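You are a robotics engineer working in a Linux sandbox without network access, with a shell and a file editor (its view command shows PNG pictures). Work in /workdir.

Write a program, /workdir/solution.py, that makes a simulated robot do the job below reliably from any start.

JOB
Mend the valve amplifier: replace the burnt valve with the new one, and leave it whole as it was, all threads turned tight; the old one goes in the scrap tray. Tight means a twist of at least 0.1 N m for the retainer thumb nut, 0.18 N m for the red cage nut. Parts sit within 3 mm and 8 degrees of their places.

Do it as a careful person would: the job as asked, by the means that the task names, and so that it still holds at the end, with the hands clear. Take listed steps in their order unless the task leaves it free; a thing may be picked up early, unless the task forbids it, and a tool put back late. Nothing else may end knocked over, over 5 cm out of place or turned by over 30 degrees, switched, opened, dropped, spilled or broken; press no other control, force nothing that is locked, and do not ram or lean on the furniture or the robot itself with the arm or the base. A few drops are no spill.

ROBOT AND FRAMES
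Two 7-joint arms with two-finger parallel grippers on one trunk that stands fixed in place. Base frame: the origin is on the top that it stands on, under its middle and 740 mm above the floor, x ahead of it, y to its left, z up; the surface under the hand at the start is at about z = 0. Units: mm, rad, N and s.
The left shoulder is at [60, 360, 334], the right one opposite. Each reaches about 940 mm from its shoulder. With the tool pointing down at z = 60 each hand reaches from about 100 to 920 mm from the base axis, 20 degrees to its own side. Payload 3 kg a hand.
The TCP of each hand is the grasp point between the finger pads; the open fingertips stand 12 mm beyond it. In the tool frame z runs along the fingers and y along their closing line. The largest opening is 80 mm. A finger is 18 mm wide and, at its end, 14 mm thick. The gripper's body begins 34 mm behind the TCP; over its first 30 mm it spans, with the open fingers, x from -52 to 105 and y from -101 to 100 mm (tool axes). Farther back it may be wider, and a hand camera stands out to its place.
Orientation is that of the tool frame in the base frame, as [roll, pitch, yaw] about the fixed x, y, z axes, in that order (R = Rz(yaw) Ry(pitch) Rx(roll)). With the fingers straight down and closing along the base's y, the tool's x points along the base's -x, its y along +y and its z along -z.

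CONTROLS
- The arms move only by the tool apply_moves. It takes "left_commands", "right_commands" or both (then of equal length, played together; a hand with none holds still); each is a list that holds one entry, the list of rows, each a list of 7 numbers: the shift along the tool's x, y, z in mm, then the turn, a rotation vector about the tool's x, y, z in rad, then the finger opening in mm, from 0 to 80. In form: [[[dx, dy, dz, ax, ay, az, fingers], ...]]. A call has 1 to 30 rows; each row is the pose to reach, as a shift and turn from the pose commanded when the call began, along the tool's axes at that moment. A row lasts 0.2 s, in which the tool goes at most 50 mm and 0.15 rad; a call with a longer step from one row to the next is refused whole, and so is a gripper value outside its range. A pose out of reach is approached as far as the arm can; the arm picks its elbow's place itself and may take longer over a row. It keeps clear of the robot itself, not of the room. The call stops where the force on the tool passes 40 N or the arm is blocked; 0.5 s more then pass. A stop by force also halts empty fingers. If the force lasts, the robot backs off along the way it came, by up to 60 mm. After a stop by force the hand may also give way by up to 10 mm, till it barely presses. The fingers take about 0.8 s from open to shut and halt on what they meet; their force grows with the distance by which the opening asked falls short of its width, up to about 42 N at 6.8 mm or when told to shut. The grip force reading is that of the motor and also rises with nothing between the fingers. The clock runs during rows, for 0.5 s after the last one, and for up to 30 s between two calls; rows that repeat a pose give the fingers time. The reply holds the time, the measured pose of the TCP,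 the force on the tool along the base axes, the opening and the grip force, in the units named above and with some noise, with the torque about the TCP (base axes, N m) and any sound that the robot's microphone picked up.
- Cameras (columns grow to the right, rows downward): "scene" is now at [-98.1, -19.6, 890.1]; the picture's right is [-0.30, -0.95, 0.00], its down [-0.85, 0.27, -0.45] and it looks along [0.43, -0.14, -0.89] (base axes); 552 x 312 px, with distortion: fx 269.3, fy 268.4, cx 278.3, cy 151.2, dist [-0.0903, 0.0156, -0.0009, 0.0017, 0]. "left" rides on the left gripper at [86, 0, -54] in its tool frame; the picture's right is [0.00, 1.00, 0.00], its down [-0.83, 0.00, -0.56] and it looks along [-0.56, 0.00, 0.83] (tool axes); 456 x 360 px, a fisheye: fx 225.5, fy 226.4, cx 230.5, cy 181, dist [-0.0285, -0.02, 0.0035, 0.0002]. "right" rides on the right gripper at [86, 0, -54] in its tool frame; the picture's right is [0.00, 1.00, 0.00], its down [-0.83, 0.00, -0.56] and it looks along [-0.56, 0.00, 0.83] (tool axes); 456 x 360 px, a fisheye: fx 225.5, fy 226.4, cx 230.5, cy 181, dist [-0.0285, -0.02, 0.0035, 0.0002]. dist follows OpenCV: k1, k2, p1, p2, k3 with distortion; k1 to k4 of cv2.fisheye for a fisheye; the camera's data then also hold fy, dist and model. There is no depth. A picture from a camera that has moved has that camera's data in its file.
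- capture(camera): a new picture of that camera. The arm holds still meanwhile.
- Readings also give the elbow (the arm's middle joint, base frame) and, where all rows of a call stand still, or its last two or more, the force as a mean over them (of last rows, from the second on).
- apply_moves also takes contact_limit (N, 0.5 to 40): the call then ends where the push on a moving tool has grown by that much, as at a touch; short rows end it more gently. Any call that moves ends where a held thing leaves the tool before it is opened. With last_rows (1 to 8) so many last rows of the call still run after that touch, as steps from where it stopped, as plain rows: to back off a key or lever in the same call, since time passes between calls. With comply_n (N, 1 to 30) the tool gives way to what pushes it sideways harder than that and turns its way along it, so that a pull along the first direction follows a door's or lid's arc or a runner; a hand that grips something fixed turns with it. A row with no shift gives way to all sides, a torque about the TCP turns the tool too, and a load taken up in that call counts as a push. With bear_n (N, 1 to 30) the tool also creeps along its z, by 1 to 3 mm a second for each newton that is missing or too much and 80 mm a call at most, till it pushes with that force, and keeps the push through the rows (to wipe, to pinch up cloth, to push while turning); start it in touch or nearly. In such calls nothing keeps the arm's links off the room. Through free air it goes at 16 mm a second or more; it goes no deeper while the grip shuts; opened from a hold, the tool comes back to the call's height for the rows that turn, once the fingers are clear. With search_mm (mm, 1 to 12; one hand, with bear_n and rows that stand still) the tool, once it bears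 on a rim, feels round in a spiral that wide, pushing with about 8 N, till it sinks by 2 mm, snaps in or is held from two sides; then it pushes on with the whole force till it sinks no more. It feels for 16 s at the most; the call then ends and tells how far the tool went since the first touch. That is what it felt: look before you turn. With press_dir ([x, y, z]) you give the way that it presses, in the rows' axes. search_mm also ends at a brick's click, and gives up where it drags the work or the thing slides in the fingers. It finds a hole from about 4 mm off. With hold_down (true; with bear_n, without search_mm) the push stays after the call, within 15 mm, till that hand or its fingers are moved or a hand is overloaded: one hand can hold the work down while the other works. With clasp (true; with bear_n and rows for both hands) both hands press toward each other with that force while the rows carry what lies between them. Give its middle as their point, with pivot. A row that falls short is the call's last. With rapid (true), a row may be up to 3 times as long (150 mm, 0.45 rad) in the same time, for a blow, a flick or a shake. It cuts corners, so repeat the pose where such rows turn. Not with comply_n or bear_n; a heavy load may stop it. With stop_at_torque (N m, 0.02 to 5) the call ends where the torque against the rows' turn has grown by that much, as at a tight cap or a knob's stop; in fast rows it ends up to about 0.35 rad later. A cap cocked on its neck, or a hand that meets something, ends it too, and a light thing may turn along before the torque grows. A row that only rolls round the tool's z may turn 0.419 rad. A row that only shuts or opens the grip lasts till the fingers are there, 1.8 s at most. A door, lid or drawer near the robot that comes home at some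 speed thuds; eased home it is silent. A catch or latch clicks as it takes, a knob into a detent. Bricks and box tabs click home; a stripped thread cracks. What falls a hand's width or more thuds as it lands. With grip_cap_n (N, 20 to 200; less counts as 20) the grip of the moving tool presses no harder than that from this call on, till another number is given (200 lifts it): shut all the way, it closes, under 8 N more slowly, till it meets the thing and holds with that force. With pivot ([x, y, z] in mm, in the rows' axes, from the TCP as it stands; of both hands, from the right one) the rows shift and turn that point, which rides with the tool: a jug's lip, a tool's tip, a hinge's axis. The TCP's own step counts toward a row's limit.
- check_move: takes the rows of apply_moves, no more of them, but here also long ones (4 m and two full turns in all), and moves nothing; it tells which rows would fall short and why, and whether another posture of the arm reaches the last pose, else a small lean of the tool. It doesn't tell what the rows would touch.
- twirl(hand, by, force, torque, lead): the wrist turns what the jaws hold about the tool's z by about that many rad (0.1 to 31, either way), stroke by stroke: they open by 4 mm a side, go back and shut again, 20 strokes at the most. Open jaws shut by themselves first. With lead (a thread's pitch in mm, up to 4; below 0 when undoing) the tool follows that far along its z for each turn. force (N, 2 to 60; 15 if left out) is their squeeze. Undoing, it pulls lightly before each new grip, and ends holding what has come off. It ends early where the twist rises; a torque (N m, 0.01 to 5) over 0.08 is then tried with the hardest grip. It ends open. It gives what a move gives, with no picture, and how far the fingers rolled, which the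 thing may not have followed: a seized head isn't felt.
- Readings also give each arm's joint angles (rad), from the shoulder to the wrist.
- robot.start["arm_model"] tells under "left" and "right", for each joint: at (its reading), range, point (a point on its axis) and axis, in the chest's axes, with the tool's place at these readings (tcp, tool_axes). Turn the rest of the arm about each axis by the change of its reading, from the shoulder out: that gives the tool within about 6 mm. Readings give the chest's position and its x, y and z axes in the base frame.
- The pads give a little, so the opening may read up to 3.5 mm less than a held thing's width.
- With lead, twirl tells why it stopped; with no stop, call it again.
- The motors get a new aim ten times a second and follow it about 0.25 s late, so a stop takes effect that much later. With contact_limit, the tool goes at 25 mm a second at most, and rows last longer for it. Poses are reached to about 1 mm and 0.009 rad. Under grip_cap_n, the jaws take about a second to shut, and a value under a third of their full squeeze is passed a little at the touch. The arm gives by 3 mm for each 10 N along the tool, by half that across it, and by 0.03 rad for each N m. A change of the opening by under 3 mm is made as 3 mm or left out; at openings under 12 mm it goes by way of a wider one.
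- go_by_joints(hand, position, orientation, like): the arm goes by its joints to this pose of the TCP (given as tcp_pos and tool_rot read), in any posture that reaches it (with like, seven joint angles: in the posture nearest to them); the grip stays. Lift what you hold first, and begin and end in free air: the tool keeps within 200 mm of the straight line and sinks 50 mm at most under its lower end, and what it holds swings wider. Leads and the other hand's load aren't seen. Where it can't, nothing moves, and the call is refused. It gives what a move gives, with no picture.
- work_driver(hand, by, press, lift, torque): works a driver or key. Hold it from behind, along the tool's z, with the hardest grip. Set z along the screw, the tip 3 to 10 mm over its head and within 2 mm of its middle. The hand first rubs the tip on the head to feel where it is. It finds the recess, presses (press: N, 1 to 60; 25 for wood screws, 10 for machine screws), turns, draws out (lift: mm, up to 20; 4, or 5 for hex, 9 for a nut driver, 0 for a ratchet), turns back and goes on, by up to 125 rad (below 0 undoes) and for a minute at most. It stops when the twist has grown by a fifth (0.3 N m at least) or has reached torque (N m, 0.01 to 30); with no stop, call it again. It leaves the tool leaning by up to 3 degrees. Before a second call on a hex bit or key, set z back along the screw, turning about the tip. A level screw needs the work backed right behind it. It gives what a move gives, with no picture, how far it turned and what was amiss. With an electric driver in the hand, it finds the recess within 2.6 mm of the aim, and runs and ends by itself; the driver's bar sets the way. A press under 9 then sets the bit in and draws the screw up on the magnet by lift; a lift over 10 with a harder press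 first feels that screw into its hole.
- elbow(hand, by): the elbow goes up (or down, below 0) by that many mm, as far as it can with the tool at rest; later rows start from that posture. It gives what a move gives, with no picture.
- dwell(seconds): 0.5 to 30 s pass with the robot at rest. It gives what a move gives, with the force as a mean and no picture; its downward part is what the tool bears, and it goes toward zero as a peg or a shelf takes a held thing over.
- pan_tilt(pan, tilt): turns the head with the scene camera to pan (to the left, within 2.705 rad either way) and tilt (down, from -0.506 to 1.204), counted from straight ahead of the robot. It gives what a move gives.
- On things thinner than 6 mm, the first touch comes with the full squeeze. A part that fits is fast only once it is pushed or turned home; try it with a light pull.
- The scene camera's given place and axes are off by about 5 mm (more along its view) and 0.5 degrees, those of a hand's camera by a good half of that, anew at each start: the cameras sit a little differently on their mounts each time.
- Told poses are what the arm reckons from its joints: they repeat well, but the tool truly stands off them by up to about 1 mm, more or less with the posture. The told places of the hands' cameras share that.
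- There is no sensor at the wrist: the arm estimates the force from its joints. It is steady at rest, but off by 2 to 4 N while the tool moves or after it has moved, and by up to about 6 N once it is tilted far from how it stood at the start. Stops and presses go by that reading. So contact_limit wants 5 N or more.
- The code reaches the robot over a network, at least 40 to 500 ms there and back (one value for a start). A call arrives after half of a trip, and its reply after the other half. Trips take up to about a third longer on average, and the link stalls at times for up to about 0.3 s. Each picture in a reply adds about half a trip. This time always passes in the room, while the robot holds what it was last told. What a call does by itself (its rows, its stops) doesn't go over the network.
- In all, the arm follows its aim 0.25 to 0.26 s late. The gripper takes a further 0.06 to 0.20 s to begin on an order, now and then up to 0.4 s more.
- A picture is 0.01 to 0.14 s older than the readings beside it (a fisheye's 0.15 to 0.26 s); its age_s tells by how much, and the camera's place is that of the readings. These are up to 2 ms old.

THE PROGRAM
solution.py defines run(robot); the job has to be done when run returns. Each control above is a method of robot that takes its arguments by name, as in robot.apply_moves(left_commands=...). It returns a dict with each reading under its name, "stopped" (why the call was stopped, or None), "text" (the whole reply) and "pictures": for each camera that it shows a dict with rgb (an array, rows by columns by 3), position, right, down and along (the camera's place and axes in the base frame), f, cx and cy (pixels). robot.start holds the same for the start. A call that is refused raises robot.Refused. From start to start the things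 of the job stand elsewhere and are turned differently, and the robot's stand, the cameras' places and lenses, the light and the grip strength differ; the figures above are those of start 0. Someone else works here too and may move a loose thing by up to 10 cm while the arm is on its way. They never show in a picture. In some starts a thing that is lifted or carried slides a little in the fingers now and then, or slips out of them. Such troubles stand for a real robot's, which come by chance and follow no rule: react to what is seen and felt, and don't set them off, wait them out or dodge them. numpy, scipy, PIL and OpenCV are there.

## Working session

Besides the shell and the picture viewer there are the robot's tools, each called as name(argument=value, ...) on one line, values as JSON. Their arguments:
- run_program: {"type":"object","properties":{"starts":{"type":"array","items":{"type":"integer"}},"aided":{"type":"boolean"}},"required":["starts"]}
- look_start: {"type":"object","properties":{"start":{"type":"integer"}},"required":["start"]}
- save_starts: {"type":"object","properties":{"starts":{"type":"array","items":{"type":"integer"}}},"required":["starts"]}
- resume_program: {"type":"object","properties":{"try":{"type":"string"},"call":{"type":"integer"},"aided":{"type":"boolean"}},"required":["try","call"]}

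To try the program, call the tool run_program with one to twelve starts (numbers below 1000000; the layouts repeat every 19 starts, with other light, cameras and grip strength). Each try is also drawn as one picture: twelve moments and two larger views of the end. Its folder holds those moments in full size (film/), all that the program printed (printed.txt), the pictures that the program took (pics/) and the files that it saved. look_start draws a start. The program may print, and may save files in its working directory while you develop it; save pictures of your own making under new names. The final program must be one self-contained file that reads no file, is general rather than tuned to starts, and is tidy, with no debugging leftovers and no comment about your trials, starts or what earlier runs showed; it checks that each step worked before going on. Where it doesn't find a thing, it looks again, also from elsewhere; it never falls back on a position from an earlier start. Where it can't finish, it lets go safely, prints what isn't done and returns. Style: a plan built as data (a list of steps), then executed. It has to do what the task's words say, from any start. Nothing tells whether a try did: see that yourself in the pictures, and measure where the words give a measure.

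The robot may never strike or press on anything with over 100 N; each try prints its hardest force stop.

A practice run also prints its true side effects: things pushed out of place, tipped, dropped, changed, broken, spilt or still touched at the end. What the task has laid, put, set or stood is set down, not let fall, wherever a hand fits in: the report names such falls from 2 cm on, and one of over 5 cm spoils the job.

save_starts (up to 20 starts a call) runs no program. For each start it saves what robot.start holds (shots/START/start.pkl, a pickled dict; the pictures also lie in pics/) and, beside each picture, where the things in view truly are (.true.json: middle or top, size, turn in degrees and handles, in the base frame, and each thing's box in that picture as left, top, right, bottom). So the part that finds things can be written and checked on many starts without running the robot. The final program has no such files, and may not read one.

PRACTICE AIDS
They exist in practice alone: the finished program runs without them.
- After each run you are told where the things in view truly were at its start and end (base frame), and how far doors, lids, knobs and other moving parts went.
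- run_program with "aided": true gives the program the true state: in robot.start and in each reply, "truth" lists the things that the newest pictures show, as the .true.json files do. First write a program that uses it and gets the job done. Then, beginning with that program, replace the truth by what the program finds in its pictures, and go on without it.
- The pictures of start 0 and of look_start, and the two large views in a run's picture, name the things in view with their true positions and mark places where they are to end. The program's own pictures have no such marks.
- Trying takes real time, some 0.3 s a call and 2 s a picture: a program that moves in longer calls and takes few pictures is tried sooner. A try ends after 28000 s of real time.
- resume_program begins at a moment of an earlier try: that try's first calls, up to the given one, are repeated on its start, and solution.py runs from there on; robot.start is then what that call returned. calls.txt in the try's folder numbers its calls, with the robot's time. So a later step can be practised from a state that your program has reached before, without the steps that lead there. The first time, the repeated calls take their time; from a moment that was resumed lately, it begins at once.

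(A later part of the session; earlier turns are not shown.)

```bash
cd /workdir; cat src/d_things.py
```

```text
# ---------------------------------------------------------------- the things of the job

# The amplifier's frame: under the post, x toward its back, y to its left.
CHASSIS = np.vstack([solid(*block) for block in (
    ((-43, 130), (-126, 121), 52), ((-57, -43), (-6, 16), 44), ((-57, -43), (49, 71), 44),      # box, knobs
    ((-4, 4), (-4, 4), 174), ((-4, 4), (-38, -30), 152), ((-4, 4), (-100, -92), 152),           # post, studs
    ((-12, 12), (28, 90), 110), ((66, 124), (-88, -27), 104), ((66, 126), (27, 103), 112))])    # cans, coils
CLOSED_CAGE = solid((-28, 28), (-113, 113), 162)
SOCKET, SOCKET_TOP, SOCKET_GRIP = -65.0, 54.0, 122.0
SOCKET_OUTLINE = np.vstack([circle(17.5), circle(4.2)])

# A valve, along its axis from the tips of its pins.
VALVE_MIDDLE, BASE_GRIP, TOP_GRIP = 42.5, 22.0, 69.0
GLASS, BASE, RIB = 28.0, 31.5, 17.0
VALVE_OUTLINE = np.vstack([lengthwise(-29, -8, 16, 16), lengthwise(-4, 28, 14.5), lengthwise(-41, -33, 2, 5, 8),
                           crosswise(14, -30, -4, 28), circle(14.5, 28, span=1.5)])


@dataclass(eq=False)
class Part:
    """A piece that comes off the amplifier and goes back. Heights are those of the TCP that holds it."""

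    name: str
    seat: float             # its place, to the left of the post
    seated: float           # the height there
    standing: float         # the height when it stands on the table
    top: float              # its top, counted from the TCP
    size: tuple             # its length and the width that the fingers take
    gap: float              # the opening that passes it
    squeeze: float
    parking: tuple          # a handy place on the table, in the amplifier's frame, and the hand's yaw there

    def __post_init__(self):
        self.lying = None   # (position, the yaw of a hand that takes it) while it is off the amplifier

    @property
    def height(self):
        return self.standing + self.top

    def body(self, position, yaw):
        length, width = vec(*self.size) / 2
        return solid((-length, length), (-width, width), self.height) @ turn(UP * yaw).T + level(position, 0)


@dataclass(eq=False)
class Cover(Part):
    outline: np.ndarray
    least_score: float

    def sightings(self, view, around, reach, yaw, doubt):
        yaws = yaw + np.linspace(-doubt, doubt, 1 + 2 * math.ceil(doubt / rad(2)))
        position, yaw, score = match_outline(view, self.outline, around, reach, yaws, 0.6 if reach < 40 else 1.2)
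        return [(position, yaw)] if score > self.least_score else []

    def hand_yaws(self, yaw):
        return [yaw, yaw + math.pi]


@dataclass(eq=False)
class Nut(Part):
    radius: float
    tint: object            # a function that tells how much a colour is like the nut's
    colour: np.ndarray
    pitch: float
    tight: float            # the twist that is asked for
    lowest: float = 0.0     # the height that keeps the turning fingers off what lies below
    sweep: tuple = None     # the hand's yaws that keep them off the post

    def __post_init__(self):
        super().__post_init__()
        self.undone = 0.0   # how far it has been turned out

    @property
    def on_thread(self):
        return self.seated + self.pitch * max(0, self.undone) / TURN

    def sightings(self, view, around, reach, yaw=0.0, doubt=None):
        chart = Chart(view, around, reach + 2 * self.radius, 0.6 if reach < 40 else 1.2)
        tint = self.tint(chart.rgb)
        core = blur(tint, 0.5 * self.radius / chart.cell)
        found = []
        for guess in peaks(chart, core - blur(tint, 1.5 * self.radius / chart.cell), self.radius, 5):
            if apart(guess, around) < reach + self.radius and chart.lookup(core, guess[None])[0] > 0.27:
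                side_in_view = self.height * level(guess - view.eye, 0) / (view.eye - guess)[2]
                middle, sound = fit_disc(view, guess + 0.4 * side_in_view, self.radius, self.colour)
                if sound > 0.6:
                    found.append((middle, yaw))
        return sorted(found, key=lambda sighting: apart(sighting[0], around))

    def hand_yaws(self, yaw):
        return [yaw + rad(angle) for angle in (0, 30, -30, 60, -60, 90, -90, 180)]


@dataclass(eq=False)
class Valve:
    name: str
    lying: tuple = None     # (its middle, the heading from pins to top) while it is loose

    def frame(self):
        """The tips of its pins as it lies, and its axes: along it, across it and down."""
        middle, angle = self.lying
        axes = turn(UP * angle) @ np.diag([1.0, -1.0, -1.0]) @ turn(vec(0, -0.04, 0))
        return middle - VALVE_MIDDLE * axes[:, 0], axes


@dataclass
class SideGrip:
    """A way to take a lying valve: that far along it, the TCP that far short of its axis."""

    along: float
    side: int               # 1: the camera toward the valve's top
    pitch: float            # the fingers slant toward the pins
    lean: float             # the hand leans round the valve's axis
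    short: float = 0.0

    @property
    def gap(self):
        return 36 if self.along > VALVE_MIDDLE else 40

    def pose(self, pins, axes):
        axes = axes @ turn(vec(self.lean, 0, 0))
        return (pins + axes @ vec(self.along, 0, -self.short),
                axes @ turn(vec(0, -self.pitch, 0)) @ np.diag([self.side, self.side, 1]))


def side_grips(valve, obstacles, places, shorts, least_gap):
    """The grips on a lying valve that leave the hand room, the handiest first."""
    frame, rated = valve.frame(), []
    for along, side, pitch, lean, short in itertools.product(
            places, (1, -1), (0, 15, -15, 30), (0, 8, -8, 15, -15, 22, -22), shorts):
        grip = SideGrip(along, side, rad(pitch), rad(lean), short)
        grip.short += max(0, 1.5 - lowest_point(*grip.pose(*frame), grip.gap)) / math.cos(grip.lean)
        if grip.short <= max(8, short):
            gap = clearance(*grip.pose(*frame), grip.gap, obstacles)
            awkward = 0.1 * abs(lean) + 0.05 * abs(pitch) + 0.02 * abs(along - places[0]) + 0.3 * grip.short
            if gap >= least_gap:
                rated.append((min(gap, 8) - awkward, grip))
    return [grip for _, grip in sorted(rated, key=lambda pair: -pair[0])]


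def ways_out(valve, pinch, obstacles):
    """Shifts along the table that bring a hemmed-in valve into the open, the best first."""
    pins, axes = valve.frame()
    low, rated = obstacles[obstacles[:, 2] < 30], []

    def valve_gap(shift):
        return off_line(low, pins + shift + 14 * axes[:, 0], pins + shift + 71 * axes[:, 0]).min(initial=50)

    for angle, distance in itertools.product(np.arange(0, TURN, rad(22.5)), (25, 45, 70)):
        shift = distance * heading(valve.lying[1] + angle)
        stages = np.linspace(0, shift, 6)
        gaps = [valve_gap(stage) for stage in stages]
        if min(gaps) > min(gaps[0], 20) - 1 and all(
                clearance(*pinch.pose(pins + stage, axes), pinch.gap, obstacles) > 1 for stage in stages):
            room = max(clearance(*SideGrip(55, side, 0, 0).pose(pins + shift, axes), 36, obstacles)
                       for side in (1, -1))
            rated.append((min(room, 12) + 0.5 * min(gaps[1], 22) - 0.05 * distance, shift))
    return [shift for _, shift in sorted(rated, key=lambda pair: -pair[0])]


def make_parts():
    thumb_nut = dict(seated=153.5, standing=18.0, top=-4.5, size=(18, 17), gap=28, squeeze=HARDEST, radius=9.1,
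                     tint=brassiness, colour=vec(0.5, 0.5, -1), pitch=0.8, tight=0.1, lowest=157.7)
    parts = [
        Cover("cage", 0, 145.0, 93.0, 16.0, (224, 54), 72, 25, (270, 555, 0), least_score=0.25,
              outline=np.vstack([lengthwise(-110, 110, 27), *[crosswise(25, -112, 112)] * 3, *[circle(3.3)] * 2])),
        Cover("retainer", SOCKET, 147.0, 13.0, -10.0, (82, 36), 48, 30, (330, 410, rad(-90)), least_score=0.46,
              outline=np.vstack([lengthwise(-33, 33, 18), crosswise(10, -41, 41),
                                 circle(11.6), circle(3, -31), circle(3, 31)])),
        Nut("red cage nut", 0, 175.5, 14.8, 2.5, (28, 26.5), 38, 30, (140, 410, rad(-90)), radius=13.45,
            tint=redness, colour=vec(1, -0.5, -0.5), pitch=1.0, tight=0.18),
        Nut("outer thumb nut", -96, parking=(200, 410, rad(-90)), **thumb_nut),
        Nut("inner thumb nut", -34, parking=(260, 410, rad(-90)), sweep=(rad(-146), rad(-34)), **thumb_nut)]
    return {part.name: part for part in parts}


def brassiness(rgb):
    return yellowness(rgb) - 0.2


def red_spots(view):
    """Places in a wide picture that look like the red nut on top of the dark cage."""
    chart = Chart(view, vec(420, 0, 175), 480, 3.0)
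    red, grey = redness(chart.rgb), np.log(chart.rgb.mean(-1) + 20)
    spots = blur(red, 2.5) - blur(np.maximum(red, 0), 8) - 0.15 * (chart.blur(grey, 30) - chart.blur(grey, 150))
    return peaks(chart, np.where(chart.seen & (blur(red, 2) > 0.05), spots, -1).astype(np.float32), 40, 3)


def calibrate(pictures, nut, guess):
    """How the camera truly sits on the hand, and where the nut is, from several views of the nut."""
    mount, top = np.zeros(6), guess
    for _ in range(2):
        sighted = []
        for picture in pictures:
            view = View(picture, mount)
            for middle, _ in nut.sightings(view, top, 20)[:1]:
                mm_per_pixel = np.linalg.norm(middle - view.eye) / picture["f"]
                sighted.append((picture, view.project(middle), mm_per_pixel))
        if len(sighted) < len(pictures) - 2:
            raise Trouble("the red nut is not seen well enough")

        def misfit(x):
            misses = [(View(picture, x[:6]).project(level(x[6:], top[2])) - pixel) * scale
                      for picture, pixel, scale in sighted]
            return np.concatenate([x[:3] / 2.5, x[3:6] / 0.006, np.ravel(misses) / 0.15])

        fit = least_squares(misfit, [*mount, *top[:2]], x_scale=[1, 1, 1, 0.003, 0.003, 0.003, 1, 1],
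                            loss="soft_l1", f_scale=2.5)
        mount, top = fit.x[:6], level(fit.x[6:], top[2])
    if np.median(np.abs(fit.fun[6:])) > 3:
        raise Trouble("the views of the red nut disagree")
    return mount, top


def find_tray(view, around, reach):
    """The middle of the yellow tray and the points of its rim."""
    chart = Chart(view, level(around, 30), reach + 90, 2.0)
    for points in blobs(chart, chart.seen & (yellowness(blur(chart.rgb, 1)) > 0.55)):
        middle, sides, _ = box = cv2.minAreaRect(points[:, :2].astype(np.float32))
        if 100 < min(sides) < 135 and 120 < max(sides) < 155 and len(points) * 4 > 0.6 * np.prod(sides):
            corners = cv2.boxPoints(box)
            rim = np.linspace(corners, np.roll(corners, 1, 0), 18).reshape(-1, 2)
            return level(middle, 4), columns(np.column_stack([rim, np.zeros(len(rim))]), 31)
    return None


def find_valve(view, around, reach, shunned):
    """A valve that lies on the table, away from the shunned points: its middle, heading and score."""
    cell = 0.7 if reach < 40 else 1.4

    def likely(chart):
        grey = np.log(chart.rgb.mean(-1) + 20)
        dark = np.clip(chart.blur(grey, 45) - chart.blur(grey, 12), -0.3, 0.3)
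        taken = np.zeros(grey.shape, np.uint8)
        for x, y in np.round((shunned - chart.middle)[:, :2] / cell + chart.half).astype(int):
            cv2.circle(taken, (int(x), int(y)), round(10 / cell), 1, -1)
        return (0.3 * dark - taken - (blur(chart.seen.astype(np.float32), 15 / cell) < 0.9)).astype(np.float32)

    return match_outline(view, VALVE_OUTLINE, level(around, 15), reach, np.arange(0, TURN, rad(6)), cell, likely)


def find_mark(view, foot, reach):
    """The heading of the red rib on an upright valve's base, if it faces the camera within that angle."""
    sideways = np.linspace(-0.98, 0.98, 60)
    facing = angle_of(view.eye - foot)
    ring = RIB * np.array([heading(facing + angle) for angle in np.arcsin(sideways)])
    red = np.median(redness(view.sample(foot + ring + UP * np.arange(17, 31)[:, None, None])), axis=0)
    weight = np.maximum(red - 0.6 * red.max(), 1e-9)
    angle = math.asin(weight @ sideways / weight.sum())
    return facing + angle if red.max() > 0.12 and abs(angle) < reach else None


def against_mat(chart):
    """How much brighter and how much warmer than the mat each cell of a chart is."""
    logs = np.log(blur(chart.rgb, 0.7) + 15)
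    bright, warm = logs.mean(-1), logs[..., 0] - logs[..., 2]
    mat = chart.seen & (warm < np.percentile(warm[chart.seen], 45))
    return bright - np.median(bright[mat]), warm - np.median(warm[mat])


def wooden_things(view, around):
    """Points on the sides of the blocks and boards that lie round a place."""
    chart = Chart(view, level(around, 20), 150, 1.5)
    _, warm = against_mat(chart)
    wood = cv2.morphologyEx((chart.seen & (warm > 0.2)).astype(np.uint8), cv2.MORPH_OPEN, np.ones((7, 7), np.uint8))
    rim = (wood > cv2.erode(wood, np.ones((3, 3), np.uint8))) & (np.indices(wood.shape).sum(0) % 2 == 0)
    inner = (wood > 0) & (np.indices(wood.shape) % 6 == 0).all(0)
    return columns(chart.points[rim | inner], 21)


def pale_things(view, around):
    """Places on the table where something pale stands, such as a leaflet."""
    chart = Chart(view, level(around, 0), 330, 3.0)
    bright, warm = against_mat(chart)
    pale = (chart.seen & (bright + 2 * np.minimum(warm, 0.08) > 0.42) & (warm < 0.3)).astype(np.uint8)
    pale = cv2.morphologyEx(pale, cv2.MORPH_OPEN, np.ones((3, 3), np.uint8))
    return chart.points[(pale > 0) & (np.indices(pale.shape) % 4 == 0).all(0)]


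def free_room(view, around):
    """A chart of the table, and on it the distance to the nearest sharp edge or to what is out of sight."""
    chart = Chart(view, level(around, 0), 260, 2.5)
    plain = chart.seen & (np.linalg.norm(edge_field(chart.rgb, 1.5), axis=-1) < 0.5)
    return chart, cv2.distanceTransform(plain.astype(np.uint8), cv2.DIST_L2, 3) * chart.cell
```

```bash
cd /workdir; cat src/e_bench.py
```

```text
# ---------------------------------------------------------------- looking and getting about

class Bench:
    """What is known of the bench, and the ways to look at it and to move over it."""

    RIGHT_REST = (vec(300, -600, 400), pointing_down(0), [-0.22, -0.79, -0.44, 2.53, -0.31, 1.36, -0.48])
    ELSEWHERE = [vec(0, 0, 0), vec(0, 130, 0), vec(0, -130, 0), vec(-110, 0, 0), vec(110, 0, 0)]

    def __init__(self, robot):
        self.robot = robot
        self.left, self.right = Hand(robot, "left"), Hand(robot, "right")
        self.parts = make_parts()
        self.burnt, self.new = Valve("burnt valve"), Valve("new valve")
        self.mount = np.zeros(6)
        self.post, self.yaw = None, 0.0
        self.tray, self.tray_rim = None, np.zeros((0, 3))
        self.leaflets = np.zeros((0, 3))
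        self.table, self.room = None, None

    def at(self, back, left, z=0.0):
        return self.post + turn(UP * self.yaw) @ vec(back, left, z)

    def amplifier(self):
        body = CHASSIS if self.parts["cage"].lying else np.vstack([CHASSIS, CLOSED_CAGE])
        return body @ turn(UP * self.yaw).T + self.post

    def obstacles(self, but=None):
        known = [self.leaflets, self.tray_rim] + ([] if self.post is None else [self.amplifier()])
        return np.vstack(known + [part.body(*part.lying) for part in self.parts.values()
                                  if part.lying and part is not but])

    def safe_height(self, position, hanging):
        """How high the TCP has to go on its way to a place, with something that hangs that far below it."""
        points = self.obstacles()
        return points[off_line(points, self.left.aim, position) < 140, 2].max(initial=40.0) + hanging + 20

    def move(self, position, axes, hanging=TIP):
        self.left.travel(position, axes, self.safe_height(position, hanging))

    def can_move(self, position, axes, hanging=TIP):
        return self.left.reaches(self.left.route(position, axes, self.safe_height(position, hanging)))

    def view(self):
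        return View(self.left.picture(), self.mount)

    def overlook(self, point, height, yaw=None, hanging=TIP):
        """A view from straight above a point, the hand turned and raised as the room and its reach ask."""
        if yaw is None:
            far = apart(point, SHOULDERS["left"]) > 560
            yaw = self.left.bearing(point) - (rad(170) if far else 0)
        obstacles = self.obstacles()
        poses = []
        for lift, swing in itertools.product((0, 60, 130, 220), (0, -45, 45, -90, 90, 180)):
            axes = pointing_down(yaw + rad(swing), rad(15))
            position = level(point, height + lift) - axes @ CAMERA
            if (self.left.can_turn_to(yaw + rad(swing), position)
                    and clearance(position + (hanging - TIP) * axes[:, 2], axes, 40, obstacles) > 18):
                poses.append((position, axes))
        self.move(*next((pose for pose in poses[:8] if self.can_move(*pose, hanging)), poses[-1]), hanging)
        return self.view()

    def search(self, name, around, height, finder):
        """What the finder makes of the first view, from above a place or from beside it, that shows the thing."""
        for offset in self.ELSEWHERE:
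            found = finder(self.overlook(around + offset, height), around + offset / 2)
            if found:
                return found
        raise Trouble(f"the {name} is not found")

    def note_leaflets(self, view, around):
        """Whatever is pale behind the amplifier counts as a tall card that leans back."""
        feet = pale_things(view, around)
        behind = (feet - self.post) @ heading(self.yaw)
        feet = feet[(behind > 148) & (behind < 270)]
        self.leaflets = np.vstack([self.leaflets, columns(feet, 265, 0.33 * heading(self.yaw))])

    def likely_amplifiers(self):
        yield from red_spots(View(self.robot.start["pictures"]["scene"]))
        self.left.travel(vec(330, 560, 420), pointing_down(0), 420)
        for pan in (0.0, 0.5, -0.5):
            self.robot.pan_tilt(pan=pan, tilt=1.05)
            yield from red_spots(View(self.robot.capture(camera="scene")["pictures"]["scene"]))

    def sight_closed_amplifier(self, view, around, reach):
        """The red nut's top and the amplifier's yaw, if the view shows the nut on the cage."""
        nut, cage = self.parts["red cage nut"], self.parts["cage"]
        for top, _ in nut.sightings(view, level(around, nut.seated + nut.top), reach):
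            for _, yaw in cage.sightings(view, level(top, cage.seated + cage.top), 6, rad(-90), rad(80)):
                return top, yaw + rad(90)
        return None

    def find_amplifier(self):
        self.right.travel(*self.RIGHT_REST[:2], 400)
        for guess in self.likely_amplifiers():
            first = self.overlook(guess, 410, 0.0)
            found = self.sight_closed_amplifier(first, guess, 60)
            if found:
                break
        else:
            raise Trouble("the amplifier is not found")
        top, self.yaw = found
        self.post = level(top, 0)
        low, high = self.left.yaw_range(top)
        pictures = [first.picture]
        for share, height, overhead in ((0.95, 300, True), (0.75, 215, False), (0.55, 300, True),
                                        (0.35, 400, True), (0.2, 215, False), (0.1, 300, True)):
            axes = pointing_down(low + share * (high - low), rad(15) * overhead)
            self.left.travel(level(top, height) - axes @ CAMERA * overhead, axes, 215)
            pictures.append(self.left.picture())
        self.mount, top = calibrate(pictures, self.parts["red cage nut"], top)
        self.post = level(top, 0)
        found = self.sight_closed_amplifier(View(first.picture, self.mount), top, 10)
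        if not found:
            raise Trouble("the cage is not seen well enough")
        self.yaw = found[1]

    def look_round(self):
        """Find the leaflet, the free room on the table and the scrap tray."""
        for side in (self.at(110, -250), self.at(140, 370)):
            view = self.overlook(side, 460)
            self.note_leaflets(view, side)
        self.table, self.room = free_room(view, self.at(240, 480))
        self.tray = self.at(30, 260)
        self.locate_tray()

    def free_spot(self, handy, size, part=None):
        """A free place on the table near a handy one, for a thing of that length and width, and its yaw."""
        yaw, others, choices = self.yaw + handy[2], self.obstacles(but=part), []
        spine = np.linspace(-0.5, 0.5, 9)[:, None] * (size[0] - size[1]) * heading(yaw)
        for shift in itertools.product(range(-90, 91, 15), repeat=2):
            spot = self.at(*np.add(handy[:2], shift))
            gap = min(self.table.lookup(self.room, spot + spine).min(),
                      off_line(others, spot + spine[0], spot + spine[-1]).min())
            cramped = max(0, 330 - apart(spot, SHOULDERS["left"]))
            choices.append((min(gap, 45) - 0.1 * np.hypot(*shift) - cramped, spot))
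        return max(choices, key=lambda choice: choice[0])[1], yaw

    def locate_tray(self, hanging=TIP):
        found = find_tray(self.overlook(self.tray, 380, hanging=hanging), self.tray, 100)
        self.tray, self.tray_rim = found or self.search(
            "scrap tray", self.tray, 500, lambda view, around: find_tray(view, around, 300))

    def centre_on(self, nut):
        """Look at a nut on its thread and set the amplifier's place by it. Returns the nut's top."""
        top = self.at(0, nut.seat, nut.on_thread + nut.top)
        view = self.overlook(top, top[2] + 140, self.yaw - rad(45))
        found = nut.sightings(view, top, 15) or self.search(
            nut.name, top, 360, lambda view, _: nut.sightings(view, top, 25))
        self.post = self.post + level(found[0][0] - top, 0)
        return found[0][0]

    def square_up(self):
        """Set the amplifier's place and yaw by the two thumb nuts."""
        outer, inner = self.parts["outer thumb nut"], self.parts["inner thumb nut"]
        middle = self.at(0, SOCKET, outer.seated + outer.top)

        def both(view, around):
            tops = [top for top, _ in outer.sightings(view, around, 110)]
            pairs = [pair for pair in itertools.permutations(tops, 2)
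                     if abs((pair[1] - pair[0]) @ heading(self.yaw + rad(90)) - (inner.seat - outer.seat)) < 4]
            return pairs and [outer.sightings(view, top, 8)[0][0] for top in pairs[0]]

        first, second = (both(self.overlook(middle, 295, self.yaw), middle)
                         or self.search("pair of thumb nuts", middle, 330, both))
        self.yaw = angle_of(second - first) - rad(90)
        self.post = level(first + second, 0) / 2 - SOCKET * heading(self.yaw + rad(90))

    def sight(self, part, view, around, reach, doubt):
        """A loose part's place in a view, leaving out its twin."""
        twins = [other.lying[0] for other in self.parts.values() if other is not part and other.lying]
        found = part.sightings(view, level(around, part.height), reach, part.lying[1], doubt)
        return [sighting for sighting in found if all(apart(sighting[0], twin) > 10 for twin in twins)]

    def locate(self, part):
        """Find a loose part again: from close above where it was, and if it is not there, from farther off."""
        for _ in range(3):
            position, yaw = part.lying
            view = self.overlook(position, part.height + 110 + 0.6 * part.size[0], yaw)
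            found = self.sight(part, view, position, 15, rad(8))
            if found:
                part.lying = found[0]
                return
            part.lying = self.search(part.name, position, part.height + 300,
                                     lambda view, around: self.sight(part, view, around, 140, rad(90)))[0]
        raise Trouble(f"the {part.name} is not seen well enough")

    def sight_valve(self, valve, view, around, reach):
        """The likeliest place of a lying valve in a view; the new one is not looked for in the scrap tray."""
        shunned = self.obstacles()
        shunned = shunned[shunned[:, 2] < 60]
        if valve is self.new:
            shunned = np.vstack([shunned, self.tray + solid((-50, 50), (-50, 50), 4)])
        return find_valve(view, around, reach, shunned)

    def valve_guesses(self, valve):
        """Where a loose valve was last, then what wide views from there and from round the amplifier show."""
        places = [self.at(20, -230), self.at(-100, -60), self.at(0, 230), self.at(-60, -400), self.at(200, 420)]
        if valve.lying:
            yield valve.lying[0]
            places.insert(0, valve.lying[0])
        for place in places:
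            middle, _, score = self.sight_valve(valve, self.overlook(place, 400), place, 190)
            if score > 0.3:
                yield middle

    def locate_valve(self, valve):
        """Find a loose valve from close above. Returns the points of all that stands near it."""
        for guess in self.valve_guesses(valve):
            view = self.overlook(guess, 230)
            middle, angle, score = self.sight_valve(valve, view, guess, 25)
            if score > 0.38:
                valve.lying = middle, angle
                near = np.vstack([self.obstacles(), wooden_things(view, middle)])
                return near[apart(near, middle) < 260]
        raise Trouble(f"the {valve.name} is not found")
```

```bash
cd /workdir; cat src/f_job.py
```

```text
# ---------------------------------------------------------------- the work

class Job(Bench):
    """The steps. Each one can be begun again after a mishap, from the state that things are then in."""

    SOCKET_YAW = rad(-52)           # the hand's yaw at the socket, between the studs and clear of the post
    MEETING = vec(450, 0, 400)      # the tips of a valve's pins while it changes hands
    UPRIGHT = np.array([UP, (-1, 0, 0), (0, -1, 0)]).T
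    HOLDER_AXES = np.array([-UP, (-1, 0, 0), (0, 1, 0)]).T
    HOLDER_JOINTS = [0.63, -0.26, -0.14, 2.61, 1.92, 1.2, -2.43]
    GIVER_JOINTS = {1: [0.24, -0.44, -0.05, 2.7, 1.68, 1.4, 0.86], -1: [0.31, -0.44, -0.12, 2.7, 1.67, 1.38, -2.28]}
    ABOVE_MEETING = (MEETING + vec(0, 150, 130), pointing_down(math.pi), [0.5, -0.3, 0, 2.0, 0, 1.45, -2.6])

    def __init__(self, robot):
        super().__init__(robot)
        self.load = None            # the part or valve that is being carried
        self.side_grip = None       # how the left hand holds a valve, unless from the top

    # ---- taking and setting down

    def close_on(self, thing, position, width, squeeze):
        """From a pose just short of a thing, go in carefully and grip it."""
        hand = self.left
        hand.settle(hand.aim, hand.aim_axes)
        if hand.feel(position, step=3.5) and np.linalg.norm(hand.pos - position) > 2.5:
            hand.go(position, step=2.5, contact_limit=6)
            if np.linalg.norm(hand.pos - position) > 2.5:
                raise Trouble(f"the fingers meet something on their way to the {thing.name}")
        if not hand.grip(width, squeeze):
            raise Trouble(f"the {thing.name} is not between the fingers")

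    def lift(self, thing, height):
        self.load = thing
        self.left.go(self.left.aim + UP * height, step=5)

    def release(self, gap, retreat):
        self.left.resync()
        self.left.fingers(gap)
        self.load = None
        self.left.back_off(retreat, step=12)

    def park(self, part):
        """Stand the part in the hand on a free place of the table."""
        hand = self.left
        for _ in range(3):
            spot, yaw = self.free_spot(part.parking, part.size, part)
            self.move(level(spot, part.standing + 25), pointing_down(yaw), part.standing)
            hand.feel(level(spot, part.standing - 1.5))
            if hand.pos[2] < part.standing + 12:
                part.lying = level(spot, part.height), yaw
                self.release(part.gap, part.top + 25)
                return
            self.room[apart(self.table.points, spot) < 40] = 0
        raise Trouble(f"there is no free place for the {part.name}")

    def take(self, part):
        """Pick a part up from the table, after a last look that it is still there."""
        hand = self.left
        for _ in range(3):
            self.locate(part)
            place, yaw = part.lying
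            position, obstacles = level(place, part.standing), self.obstacles(but=part)
            ways = [pointing_down(way) for way in part.hand_yaws(yaw) if hand.can_turn_to(way, place)]
            axes = max(ways, key=lambda way: min(12, clearance(position, way, part.gap, obstacles)))
            hand.opening = part.gap
            self.move(level(place, part.height + 20), axes)
            if any(apart(seen, place) < 5 for seen, _ in self.sight(part, self.view(), place, 12, rad(4))):
                break
        self.close_on(part, position, part.size[1], part.squeeze)
        self.lift(part, 25)

    def lower_onto(self, goal, axes, hanging, press):
        """Lower the load onto a post or into a socket. Returns whether it had to feel for the way."""
        hand = self.left
        self.move(level(goal, max(goal[2] + 22, 160 + hanging)), axes, hanging)
        hand.settle(level(goal, hand.aim[2]), axes)
        if not hand.feel(goal + UP * 20, step=5):
            hand.settle(goal + UP * 20, axes)
        hand.feel(goal - UP * 1.5)
        if hand.pos[2] < goal[2] + 2.5:
            return False
        hand.play([[0] * 7] * 3, bear_n=press, search_mm=4)
        return True

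    # ---- cage and retainer

    def lift_off(self, name):
        cover = self.parts[name]
        if not cover.lying:
            self.left.opening = cover.gap
            self.move(self.at(0, cover.seat, 195), pointing_down(self.yaw - rad(90)))
            self.close_on(cover, self.at(0, cover.seat, cover.seated), cover.size[1], cover.squeeze)
            self.lift(cover, 40)
            self.park(cover)
        self.locate(cover)

    def put_back(self, name):
        cover = self.parts[name]
        self.take(cover)
        self.lower_onto(self.at(0, cover.seat, cover.seated), pointing_down(self.yaw - rad(90)), cover.standing + 20, 7)
        if self.left.pos[2] > cover.seated + 4:
            raise Trouble(f"the {name} does not go down into its place")
        cover.lying = None
        self.release(cover.gap, 50)

    # ---- nuts

    def sweep(self, nut):
        low, high = self.left.yaw_range(self.at(0, nut.seat))
        return (max(low, self.yaw + nut.sweep[0]), min(high, self.yaw + nut.sweep[1])) if nut.sweep else (low, high)

    def grip_on_thread(self, nut, yaw, squeeze):
        top = self.centre_on(nut)
        self.left.opening = nut.gap
        self.move(top + UP * 22, pointing_down(yaw))
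        self.close_on(nut, level(top, max(nut.lowest, nut.on_thread)), nut.size[1], squeeze)

    def turn_nut(self, nut, start, end, squeeze):
        hand = self.left
        hand.wind_back(start, nut.gap, max(nut.lowest, nut.on_thread))
        if not hand.grip(nut.size[1], squeeze):
            raise Trouble(f"the {nut.name} is not between the fingers")
        hand.roll_to(end)
        nut.undone += end - start

    def comes_up(self):
        """Pull lightly on the nut in the fingers. If its thread holds it, ease off again."""
        hand = self.left
        start, goal = hand.aim, hand.pos + UP * 3.5
        hand.go(start + UP * 3.5)
        if hand.pos[2] > goal[2] - 1.3 and not hand.feel(start + UP * 12):
            return True
        hand.go(start)
        return False

    def undo(self, name):
        nut = self.parts[name]
        if not nut.lying:
            low, high = self.sweep(nut)
            self.grip_on_thread(nut, low, nut.squeeze)
            while not (nut.undone > 4.5 * TURN and self.comes_up()):
                if nut.undone > 10 * TURN:
                    nut.undone = 0.0
                    raise Trouble(f"the {name} does not come off")
                self.turn_nut(nut, low, high, nut.squeeze if nut.undone else HARDEST)
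            self.lift(nut, 10)
            self.park(nut)
        self.locate(nut)

    def start_thread(self, nut):
        hand, (_, high) = self.left, self.sweep(nut)
        self.take(nut)
        goal = self.at(0, nut.seat, nut.on_thread)
        felt_about = self.lower_onto(goal, pointing_down(high), nut.standing, 6)
        if not (felt_about and hand.pos[2] < goal[2] + 2):
            hand.go(hand.pos - UP * 1.5)
            hand.roll_to(high - rad(110))
            if self.comes_up():
                raise Trouble(f"the {nut.name} does not take its thread")
            nut.undone -= rad(110)
        nut.lying = None
        self.release(nut.gap, 25)

    def do_up(self, name):
        """Run a nut down with a light grip until it meets its seat, then tighten it by short turns."""
        hand, nut = self.left, self.parts[name]
        if nut.lying:
            self.start_thread(nut)
        low, high = self.sweep(nut)
        self.grip_on_thread(nut, high, 20)
        while nut.undone > 0.85 * TURN:
            self.turn_nut(nut, high, max(low, high - nut.undone + 0.8 * TURN), 20)
        start = min(high, self.yaw - rad(55))
        while True:
            self.turn_nut(nut, start, start - 1.0, 20)
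            if hand.let_go_twist(nut.gap) > 0.05:
                break
            if nut.undone < -2 * TURN:
                nut.undone = 0.0
                raise Trouble(f"the {name} does not meet its seat")
        for count, angle in enumerate(itertools.islice(itertools.cycle((0.2, 0.3, 0.4, 0.5)), 16)):
            self.turn_nut(nut, start, start - angle, HARDEST)
            if hand.let_go_twist(nut.gap) > (1.45 if count < 8 else 1.2) * nut.tight:
                nut.undone = 0.0
                hand.back_off(30)
                return
        raise Trouble(f"the {name} does not come tight")

    # ---- valves

    def first_reached(self, valve, grips):
        """The first of the grips that the wrist and the arm allow, with the pose just short of it."""
        poses = [(grip, *grip.pose(*valve.frame())) for grip in grips]
        poses = [pose for pose in poses if self.left.can_turn_to(swing_and_yaw(pose[2])[1], pose[1])]
        for grip, position, axes in poses[:10]:
            route = self.left.route(position, axes, self.safe_height(position, TIP))
            if self.left.reaches(route):
                return grip
        return None

    def approach_valve(self, valve, grip):
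        position, axes = grip.pose(*valve.frame())
        self.left.opening = grip.gap
        self.move(position - (36 - grip.short) * axes[:, 2], axes)
        return position

    def draw_out(self, valve, obstacles):
        """Pinch a hemmed-in valve high up and draw it along the table into the open."""
        hand = self.left
        pinches = (side_grips(valve, obstacles, (23,), (0, 10, 15, 19.5), 1.5)
                   + side_grips(valve, obstacles, (50, 64), (10, 14, 17), 1.5))
        pinch = self.first_reached(valve, pinches)
        shifts = ways_out(valve, pinch, obstacles) if pinch else []
        if not shifts:
            raise Trouble(f"there is no room for the fingers at the {valve.name}")
        position = self.approach_valve(valve, pinch)
        hand.settle(hand.aim, hand.aim_axes)
        hand.feel(position)
        hand.fingers(0, grip_cap_n=20)
        hand.go(position + UP * 1.5)
        hand.feel(position + shifts[0] + UP * 1.5, step=4, limit=10)
        hand.go(hand.pos - UP * 1.5)
        valve.lying = valve.lying[0] + level(hand.pos - position, 0), valve.lying[1]
        self.release(pinch.gap, 30)

    def pick_up(self, valve):
        """Take a lying valve by its glass from the side, and change to a grip from its top."""
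        for _ in range(4):
            obstacles = self.locate_valve(valve)
            grip = self.first_reached(valve, side_grips(valve, obstacles, (55, 50, 60, 65), (0,), 2.5))
            if grip:
                break
            self.draw_out(valve, obstacles)
        else:
            raise Trouble(f"the {valve.name} does not come into the open")
        self.close_on(valve, self.approach_valve(valve, grip), GLASS, 30)
        self.side_grip = grip
        self.lift(valve, 30)
        self.move(self.MEETING + vec(0, 150, 70), pointing_down(rad(-90)), 45)
        square = SideGrip(grip.along, grip.side, 0, 0, grip.short).pose(self.MEETING + vec(0, 90, 0), self.UPRIGHT)
        self.left.swing_to(*square, self.GIVER_JOINTS[grip.side])
        self.right.fingers(52)
        self.right.swing_to(self.MEETING + vec(0, -60, BASE_GRIP), self.HOLDER_AXES, self.HOLDER_JOINTS)
        self.left.settle(*SideGrip(grip.along, grip.side, grip.pitch, 0, grip.short).pose(self.MEETING, self.UPRIGHT))
        self.hold_base()
        self.left.fingers(44)
        self.side_grip = None
        self.left.back_off(40, step=15)
        self.left.go(*square)
        self.left.swing_to(*self.ABOVE_MEETING)
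        self.take_from_top(rad(-180))

    def hold_base(self):
        self.right.settle(self.MEETING + vec(0, -32, BASE_GRIP), self.HOLDER_AXES)
        self.right.feel(self.MEETING + vec(0, -4, BASE_GRIP), step=4)
        if not self.right.grip(BASE, 30):
            raise Trouble("the right hand misses the valve's base")

    def take_from_top(self, yaw):
        """The left hand takes the upright valve from the right one, which then draws back."""
        position = self.MEETING + UP * TOP_GRIP
        self.left.opening = 42
        self.left.travel(position + UP * 34, pointing_down(yaw), 0)
        self.close_on(self.load, position, GLASS, HARDEST)
        self.right.fingers(52)
        self.right.back_off(45, step=15)

    def mark_seen_by_left(self):
        """The mark's heading, counted from the left hand's yaw, as that hand's camera shows it."""
        mark = find_mark(self.view(), self.left.pos - UP * TOP_GRIP, rad(70))
        return None if mark is None else wrap(mark - self.left.yaw)

    def mark_seen_by_right(self):
        low, high = self.left.yaw_range(self.MEETING)
        for yaw in np.linspace(low, high, 6):
            self.left.roll_to(yaw)
            mark = find_mark(View(self.right.picture()), self.MEETING, rad(48))
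            if mark is not None:
                return wrap(mark - yaw)
        return None

    def turn_mark(self):
        """Change the grip until the mark will face the amplifier's front. Returns the hand's yaw for that."""
        hand, wanted = self.left, math.pi - self.SOCKET_YAW
        low, high = hand.yaw_range(self.MEETING)
        for _ in range(4):
            mark = self.mark_seen_by_left()
            if mark is not None and abs(wrap(mark - wanted)) < rad(13):
                return self.yaw + math.pi - mark
            mark = self.mark_seen_by_right() if mark is None else mark
            if mark is None:
                mark = wanted + rad(100)
            facing = min((rad(90), rad(-90)), key=lambda way: abs(wrap(way - mark - (low + high) / 2)))
            hand.roll_to(wrap(facing - mark, (low + high) / 2))
            self.hold_base()
            hand.fingers(42)
            hand.back_off(34, step=12)
            self.take_from_top(facing - wanted)
        raise Trouble("the valve's mark is not found")

    def rest_right(self):
        if self.right.pos[1] > -300:
            self.right.go(level(self.MEETING + vec(0, -130, 0), self.right.aim[2]))
            self.right.swing_to(*self.RIGHT_REST)

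    def lay_down(self, valve, floor):
        """Lay a valve that is held from its top: slanted far over, pins first."""
        hand, slant, obstacles, poses = self.left, rad(54), self.obstacles(), []
        for yaw in np.radians(np.arange(-30, 121, 10)):
            position = (floor + (TOP_GRIP * math.sin(slant) - 38) * heading(yaw)
                        + (TOP_GRIP * math.cos(slant) + 7) * UP)
            axes = pointing_down(yaw, slant)
            room = (min(30, clearance(position, axes, 44, obstacles[obstacles[:, 2] > 35]))
                    + 3 * min(3, clearance(position, axes, 44, obstacles)))
            poses.append((room - abs(yaw - rad(45)), yaw, position, axes))
        for _, yaw, position, axes in sorted(poses, key=lambda pose: -pose[0]):
            if self.can_move(position, axes, TOP_GRIP + 40):
                break
        else:
            raise Trouble(f"the arm cannot lay the {valve.name} down")
        self.move(position + UP * 45, axes, TOP_GRIP + 40)
        hand.feel(position - UP * 5, limit=6)
        if hand.pos[2] > position[2] + 14:
            raise Trouble(f"the {valve.name} meets something on its way down")
        valve.lying = level(floor, 15), yaw
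        self.release(44, 35)
        hand.go(level(hand.aim, 300))

    def scrap_burnt_valve(self):
        valve = self.burnt
        if not valve.lying:
            self.left.opening = 42
            self.move(self.at(0, SOCKET, 175), pointing_down(self.yaw + self.SOCKET_YAW))
            self.close_on(valve, self.at(0, SOCKET, SOCKET_GRIP), GLASS, HARDEST)
            self.lift(valve, 35)
        elif apart(valve.lying[0], self.tray) > 35:
            self.pick_up(valve)
            self.rest_right()
        if self.load:
            self.locate_tray(TOP_GRIP)
            self.lay_down(valve, self.tray)
        self.locate_valve(valve)
        if apart(valve.lying[0], self.tray) > 35:
            raise Trouble("the burnt valve lies beside the tray")

    def fit_new_valve(self):
        hand, goal = self.left, self.at(0, SOCKET, SOCKET_GRIP)
        self.pick_up(self.new)
        yaw = self.turn_mark()
        self.rest_right()
        for twist in (0, rad(9), rad(-9)):
            self.lower_onto(goal + UP, pointing_down(yaw + twist), TOP_GRIP, 10)
            if hand.pos[2] < goal[2] + 7:
                hand.play([[0] * 7] * 8, bear_n=30)
                if "snap" in hand.reply["text"] or hand.pos[2] < goal[2] + 0.5:
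                    self.new.lying = None
                    self.release(42, 55)
                    return
            hand.go(goal + UP * 40, step=8)
        raise Trouble("the new valve does not go into the socket")

    # ---- mishaps

    def lay_flat(self, hand, valve, grip):
        """Lay a valve that is held from the side back where it lay."""
        position, axes = grip.pose(*valve.frame())
        hand.travel(position + UP * 40, axes, 340)
        hand.feel(position - UP * 2)
        hand.fingers(grip.gap)
        hand.back_off(40)

    def free_hands(self):
        """Set down what is held, or note where it fell, and draw back."""
        left, right, load = self.left, self.right, self.load
        if load and not (left.carried_width or right.carried_width):
            fell = left.pos
            seat = self.at(0, getattr(load, "seat", SOCKET))
            in_place = apart(fell, seat) < 8 and load is not self.new
            load.lying = None if in_place else (fell, load.lying[1] if load.lying else left.yaw)
        if not left.carried_width:
            left.fingers(min(80, left.read("grip_width") + 12))
            left.back_off(30, step=10)
        if not right.carried_width and right.pos[1] > -300:
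            right.fingers(52)
            self.rest_right()
        if left.axes[2, 2] > -0.55 and left.pos[2] > 350:
            left.go(level(self.MEETING + vec(0, 100, 0), left.aim[2]))
            left.swing_to(*self.ABOVE_MEETING)
        if isinstance(load, Part) and left.carried_width:
            self.park(load)
        elif left.carried_width and self.side_grip:
            self.lay_flat(left, load, self.side_grip)
        elif left.carried_width and load:
            self.lay_down(load, self.free_spot((150, 470, 0), (85, 32))[0])
        elif right.carried_width:
            left.travel(*self.ABOVE_MEETING[:2], 0)
            right.swing_to(*self.RIGHT_REST)
            self.lay_flat(right, load, SideGrip(BASE_GRIP, -1, 0, 0, 4))
            right.travel(*self.RIGHT_REST[:2], 400)
        elif left.carried_width:
            self.release(left.read("grip_width") + 12, 30)
        self.load = self.side_grip = None

    def draw_back(self):
        self.left.go(level(self.left.aim, max(self.left.aim[2], 330)))

    def attempt(self, step, *names):
        """Do a step, and after a mishap do it again. Returns whether it was done."""
        for _ in range(4):
            try:
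                step(self, *names)
                return True
            except (Trouble, self.robot.Refused) as mishap:
                print(f"Mishap: {mishap}.")
            for _ in range(2):
                try:
                    self.free_hands()
                    break
                except (Trouble, self.robot.Refused) as mishap:
                    print(f"Mishap while freeing the hands: {mishap}.")
        return False


PLAN = [
    ("find the amplifier", Job.find_amplifier),
    ("find the scrap tray and room for the parts", Job.look_round),
    ("undo the red cage nut", Job.undo, "red cage nut"),
    ("lift off the cage", Job.lift_off, "cage"),
    ("find the thumb nuts", Job.square_up),
    ("undo the outer thumb nut", Job.undo, "outer thumb nut"),
    ("undo the inner thumb nut", Job.undo, "inner thumb nut"),
    ("lift off the retainer", Job.lift_off, "retainer"),
    ("lay the burnt valve in the scrap tray", Job.scrap_burnt_valve),
    ("plug in the new valve", Job.fit_new_valve),
    ("put the retainer back", Job.put_back, "retainer"),
    ("tighten the outer thumb nut", Job.do_up, "outer thumb nut"),
    ("tighten the inner thumb nut", Job.do_up, "inner thumb nut"),
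    ("find the thumb nuts again", Job.square_up),
    ("put the cage back", Job.put_back, "cage"),
    ("tighten the red cage nut", Job.do_up, "red cage nut"),
    ("take the hands clear", Job.draw_back),
]


def run(robot):
    job = Job(robot)
    for number, (_, step, *names) in enumerate(PLAN):
        if not job.attempt(step, *names):
            job.attempt(Job.draw_back)
            print("Not done: " + "; ".join(title for title, *_ in PLAN[number:-1]) + ".")
            return
    print("The amplifier is mended.")
```

```bash
cd /workdir; for f in dev/mk.sh dev/spy.py dev/x1.py dev/x2.py dev/lg.sh dev/show.py dev/lib.py; do echo "--- $f"; cat $f; done; nproc; free -g; du -sh runs shots; df -h /workdir | tail -1
```

```text
--- dev/mk.sh
#!/bin/bash
cd /workdir; cat src/[a-f]_*.py "$@" > solution.py; python3 -m py_compile solution.py && wc -l solution.py; python3 -m pyflakes solution.py 2>/dev/null | head
--- dev/spy.py


# ---- development only
_SEEN = set()
import re as _re, os as _os, pickle as _pickle, time as _time, sys as _sys, traceback as _tb
_run, _print, _JOB, _TRUTH = run, print, [None], {}
_LOG = open('log.txt', 'w', buffering=1)
def note(*a): _print(*a, file=_LOG)
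def print(*a): note('##', *a); _print(*a)
def _where():
    f, names = _sys._getframe(2), []
    while f:
        n = f.f_code.co_name
        if f.f_code.co_filename == _run.__code__.co_filename and n not in ('play', 'follow', 'run', 'attempt', 'view', 'picture', 'call', '<genexpr>', '<lambda>', 'go'): names.append(n)
        f = f.f_back
    return '.'.join(names[::-1])
def _tell(things):
    return [(t['name'].replace('retainer thumb ', '').replace('valve ', ''), [round(c, 1) for c in t['centre']], round(t['yaw']), t['tilt']) for t in things or [] if 'yaw' in t and 'centre' in t and t['name'] in ('valve cage', 'new valve', 'burnt valve', 'red cage nut', 'retainer thumb nut', 'valve retainer', 'valve holding block', 'valve amplifier', 'leaflet')]
class Spy:
    def __init__(s, robot): s.r, s.start, s.Refused, s.n, s.t = robot, robot.start, robot.Refused, 0, 0
    def __getattr__(s, name):
        def call(**kw):
            w = _where(); s.n += 1
            try: r = getattr(s.r, name)(**kw)
            except s.Refused as e: note(s.n, w, name, 'REFUSED', e); raise
            if name == 'capture':
                pic = r['pictures'][kw['camera']]; J = _JOB[0]
                for t in r.get('truth') or []: _TRUTH[t['name']] = t
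                _pickle.dump({'pic': pic, 'truth': r.get('truth'), 'mount': J.mount, 'where': w, 'post': J.post, 'yaw': J.yaw, 'tcp': J.left.pos, 'axes': J.left.axes}, open('c%04d.pkl' % s.n, 'wb'))
                note(s.n, w, 'PIC', kw['camera'], np.round(pic['position']).tolist()); note('      TRUE', _tell(r.get('truth')))
            elif name == 'check_move':
                if 'short' in r['text']: note(s.n, w, 'CHECK', r['text'][:160])
            else:
                h = 'right' if 'right_commands' in kw or kw.get('hand') == 'right' else 'left'
                ax = Rotation.from_euler('xyz', r[h + '_tool_rot']).as_matrix(); sw, yw = swing_and_yaw(ax)
                opt = {k: v for k, v in kw.items() if 'commands' not in k and k not in ('position', 'orientation', 'like', 'hand')}
                note(s.n, 't%.0f' % r['t'], w, h[0].upper(), r[h + '_tcp_pos'], 'yaw %.0f tilt %.0f' % (math.degrees(yw), math.degrees(np.linalg.norm(sw))), 'F', r[h + '_force'], 'Tz', r[h + '_wrist_torque'][2], 'w', r[h + '_grip_width'], r[h + '_grasp_force'], opt or '', ('STOP ' + r['stopped'][:110]) if r['stopped'] else '', ('HEARD ' + str(r['heard'])) if r.get('heard') else '')
                extra = [l for l in r['text'].splitlines() if l.strip() and not _re.match(r'^(t|left_[a-z_ ]+|right_[a-z_ ]+|chest [a-z]+|head pan, tilt): ', l)]
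                key = _re.sub(r'[-0-9.]+', '#', ' '.join(extra))[:120]
                if key not in _SEEN: _SEEN.add(key); note('      TEXT', ' | '.join(extra)[:400])
            return r
        return call
def _watch(owner, name, show):
    inner = getattr(owner, name) if owner else globals()[name]
    def outer(*a, **k):
        out = inner(*a, **k); note('   >', name, show(out, *a)); return out
    setattr(owner, name, outer) if owner else globals().__setitem__(name, outer)
_r = lambda v: None if v is None else np.round(v, 1).tolist()
_watch(None, 'calibrate', lambda o, *a: (_r(o[0][:3]), _r(np.degrees(o[0][3:]) * 10), _r(o[1])))
_watch(None, 'match_outline', lambda o, *a: (_r(o[0]), _r(math.degrees(o[1])), round(o[2], 2)))
_watch(Nut, 'sightings', lambda o, s, *a: (s.name, [_r(p) for p, _ in o]))
_watch(None, 'find_tray', lambda o, *a: o and _r(o[0]))
_watch(None, 'find_mark', lambda o, *a: None if o is None else round(math.degrees(o)))
_watch(Hand, 'let_go_twist', lambda o, *a: round(o, 3))
_watch(Job, 'first_reached', lambda o, s, v, g: (len(g), o and (o.along, o.side, round(math.degrees(o.pitch)), round(math.degrees(o.lean)), round(o.short, 1))))
_watch(None, 'ways_out', lambda o, *a: [_r(s) for s in o[:3]])
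_watch(Job, 'square_up', lambda o, s: (_r(s.post), _r(math.degrees(s.yaw))))
def run(robot):
    init = Job.__init__
    def keep(self, r): init(self, r); _JOB[0] = self
    Job.__init__ = keep
    if 'prepare' in globals(): prepare()
    t0 = _time.time()
    try: _run(Spy(robot))
    except Exception: note(_tb.format_exc()); _print('CRASH', _tb.format_exc()[-300:])
    note('real', round(_time.time() - t0))
--- dev/x1.py
def prepare():
    inner = Bench.sight_valve
    def sight_valve(self, valve, view, around, reach):
        m, a, s = inner(self, valve, view, around, reach)
        t = _TRUTH.get(valve.name)
        if t:
            c, az = level(t['centre'], 15), rad(t['yaw'] + 88)
            if apart(c, around) < reach * 1.3:
                if apart(c, m) > 6 or abs(wrap(a - az)) > rad(10) or s < 0.39:
                    note('   > OVERRIDE', _r(m), _r(c), round(s, 2)); return c, az, 0.6
            else: return m, a, 0.0
        return m, a, s
    Bench.sight_valve = sight_valve
--- dev/x2.py
def _swings(job):
    L=job.left
    for side in (1,-1):
        for y0 in ((0,-90) if side==1 else (-90,-150)):
            L.travel(job.MEETING+vec(0,150,60),pointing_down(rad(y0)),0)
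            sq=SideGrip(55,side,0,0,0).pose(job.MEETING+vec(0,90,0),job.UPRIGHT)
            try:
                L.go(*sq); note('SW',side,y0,L.read('joint angles'),np.round(L.pos-sq[0]),np.round(rotvec(L.axes.T@sq[1]),2),L.read('elbow'),L.reply['text'][-150:].replace('\n','|'))
                for p in (30,-15):
                    g=SideGrip(55,side,rad(p),0,0).pose(job.MEETING,job.UPRIGHT); L.go(*g); note('  P',p,L.read('joint angles'),np.round(L.pos-g[0]),np.round(rotvec(L.axes.T@g[1]),2))
                L.go(*sq); L.go(job.MEETING+vec(0,120,130),pointing_down(rad(-135 if side==-1 else -20))); note('  UP',L.read('joint angles'),np.round(L.pos-L.aim),math.degrees(L.yaw))
            except Exception as e: note('EXC',e)
def _crack(job):
    nut=job.parts['red cage nut']; L=job.left
    s=job.yaw-rad(55)
    job.grip_on_thread(nut,s,20)
    for sq in (20,20,20,30,30,30,30,200,200,200,200,200,200):
        job.turn_nut(nut,s,s-0.8,sq); L.let_go_twist(nut.gap)
    L.back_off(30); job.centre_on(nut)
def _crack2(job):
    nut=job.parts['outer thumb nut']; L=job.left
    s=job.yaw-rad(55)
    job.grip_on_thread(nut,s,20)
    for sq in (20,20,20,200,200,200,200,200,200):
        job.turn_nut(nut,s,s-0.8,sq); L.let_go_twist(nut.gap)
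    L.back_off(30); job.centre_on(nut)
PLAN[:]=[PLAN[0],('sw',_swings),('cr',_crack),PLAN[1],PLAN[2],PLAN[3],PLAN[4],('cr2',_crack2),PLAN[-1]]
--- dev/lg.sh
#!/bin/bash
# lg.sh run from to : compact log between call numbers
awk -v a=$2 -v b=$3 '{ if ($1 ~ /^[0-9]+$/) n=$1+0; if (n>=a && n<=b) print }' /workdir/runs/$1/log.txt | grep -v "^      TRUE" | sed -e 's/np.float64//; s/\.move\.travel/.mv/; s/overlook/ov/; s/fit_new_valve/fnv/; s/scrap_burnt_valve/sbv/; s/locate_valve/lv/; s/valve_guesses/vg/; s/can_move.reaches CHECK left hand would fall short/CHK/; s/STOP stopped in /STOP /; s/(left hand): //; s/the force on the tool changed by as much as was asked.*/touch/; s/; the commanded pose.*//; s/{.contact_limit.: \([0-9]*\)}/CL\1/; s/{.grip_cap_n.: \([0-9]*\)}/cap\1/; s/{.stop_at_torque.: 0.75}//; s/, / /g; s/ tilt 0 / /' | cut -c1-${4:-170}
--- dev/show.py
import sys,pickle,numpy as np,cv2
from PIL import Image
out,cols,scale=sys.argv[1],int(sys.argv[2]),float(sys.argv[3])
ims=[]
for f in sys.argv[4:]:
    d=pickle.load(open(f,'rb')); im=np.ascontiguousarray(d['pic']['rgb']).astype(np.uint8)
    im=cv2.resize(im,(int(456*scale),int(360*scale)),interpolation=cv2.INTER_CUBIC)
    cv2.putText(im,f.split('/')[-2][:3]+f.split('/')[-2][9:]+' '+f[-8:-4],(3,14),0,0.5,(255,255,0),1); ims.append(im)
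while len(ims)%cols: ims.append(ims[0]*0)
Image.fromarray(np.vstack([np.hstack(ims[i:i+cols]) for i in range(0,len(ims),cols)])).save(out)
--- dev/lib.py
import glob,pickle,sys,time,json
for _f in sorted(glob.glob('/workdir/src/[a-f]_*.py')): exec(compile(open(_f).read(),_f,'exec'))
def ld(f): return pickle.load(open(f,'rb'))
def tr(d,name): return [t for t in d['truth'] or [] if t['name']==name]
2
               total        used        free      shared  buff/cache   available
Mem:               3           0           3           0           0           3
Swap:              0           0           0
821M	runs
42M	shots
/dev/vda        252G  2.4G   79G   3% /
```

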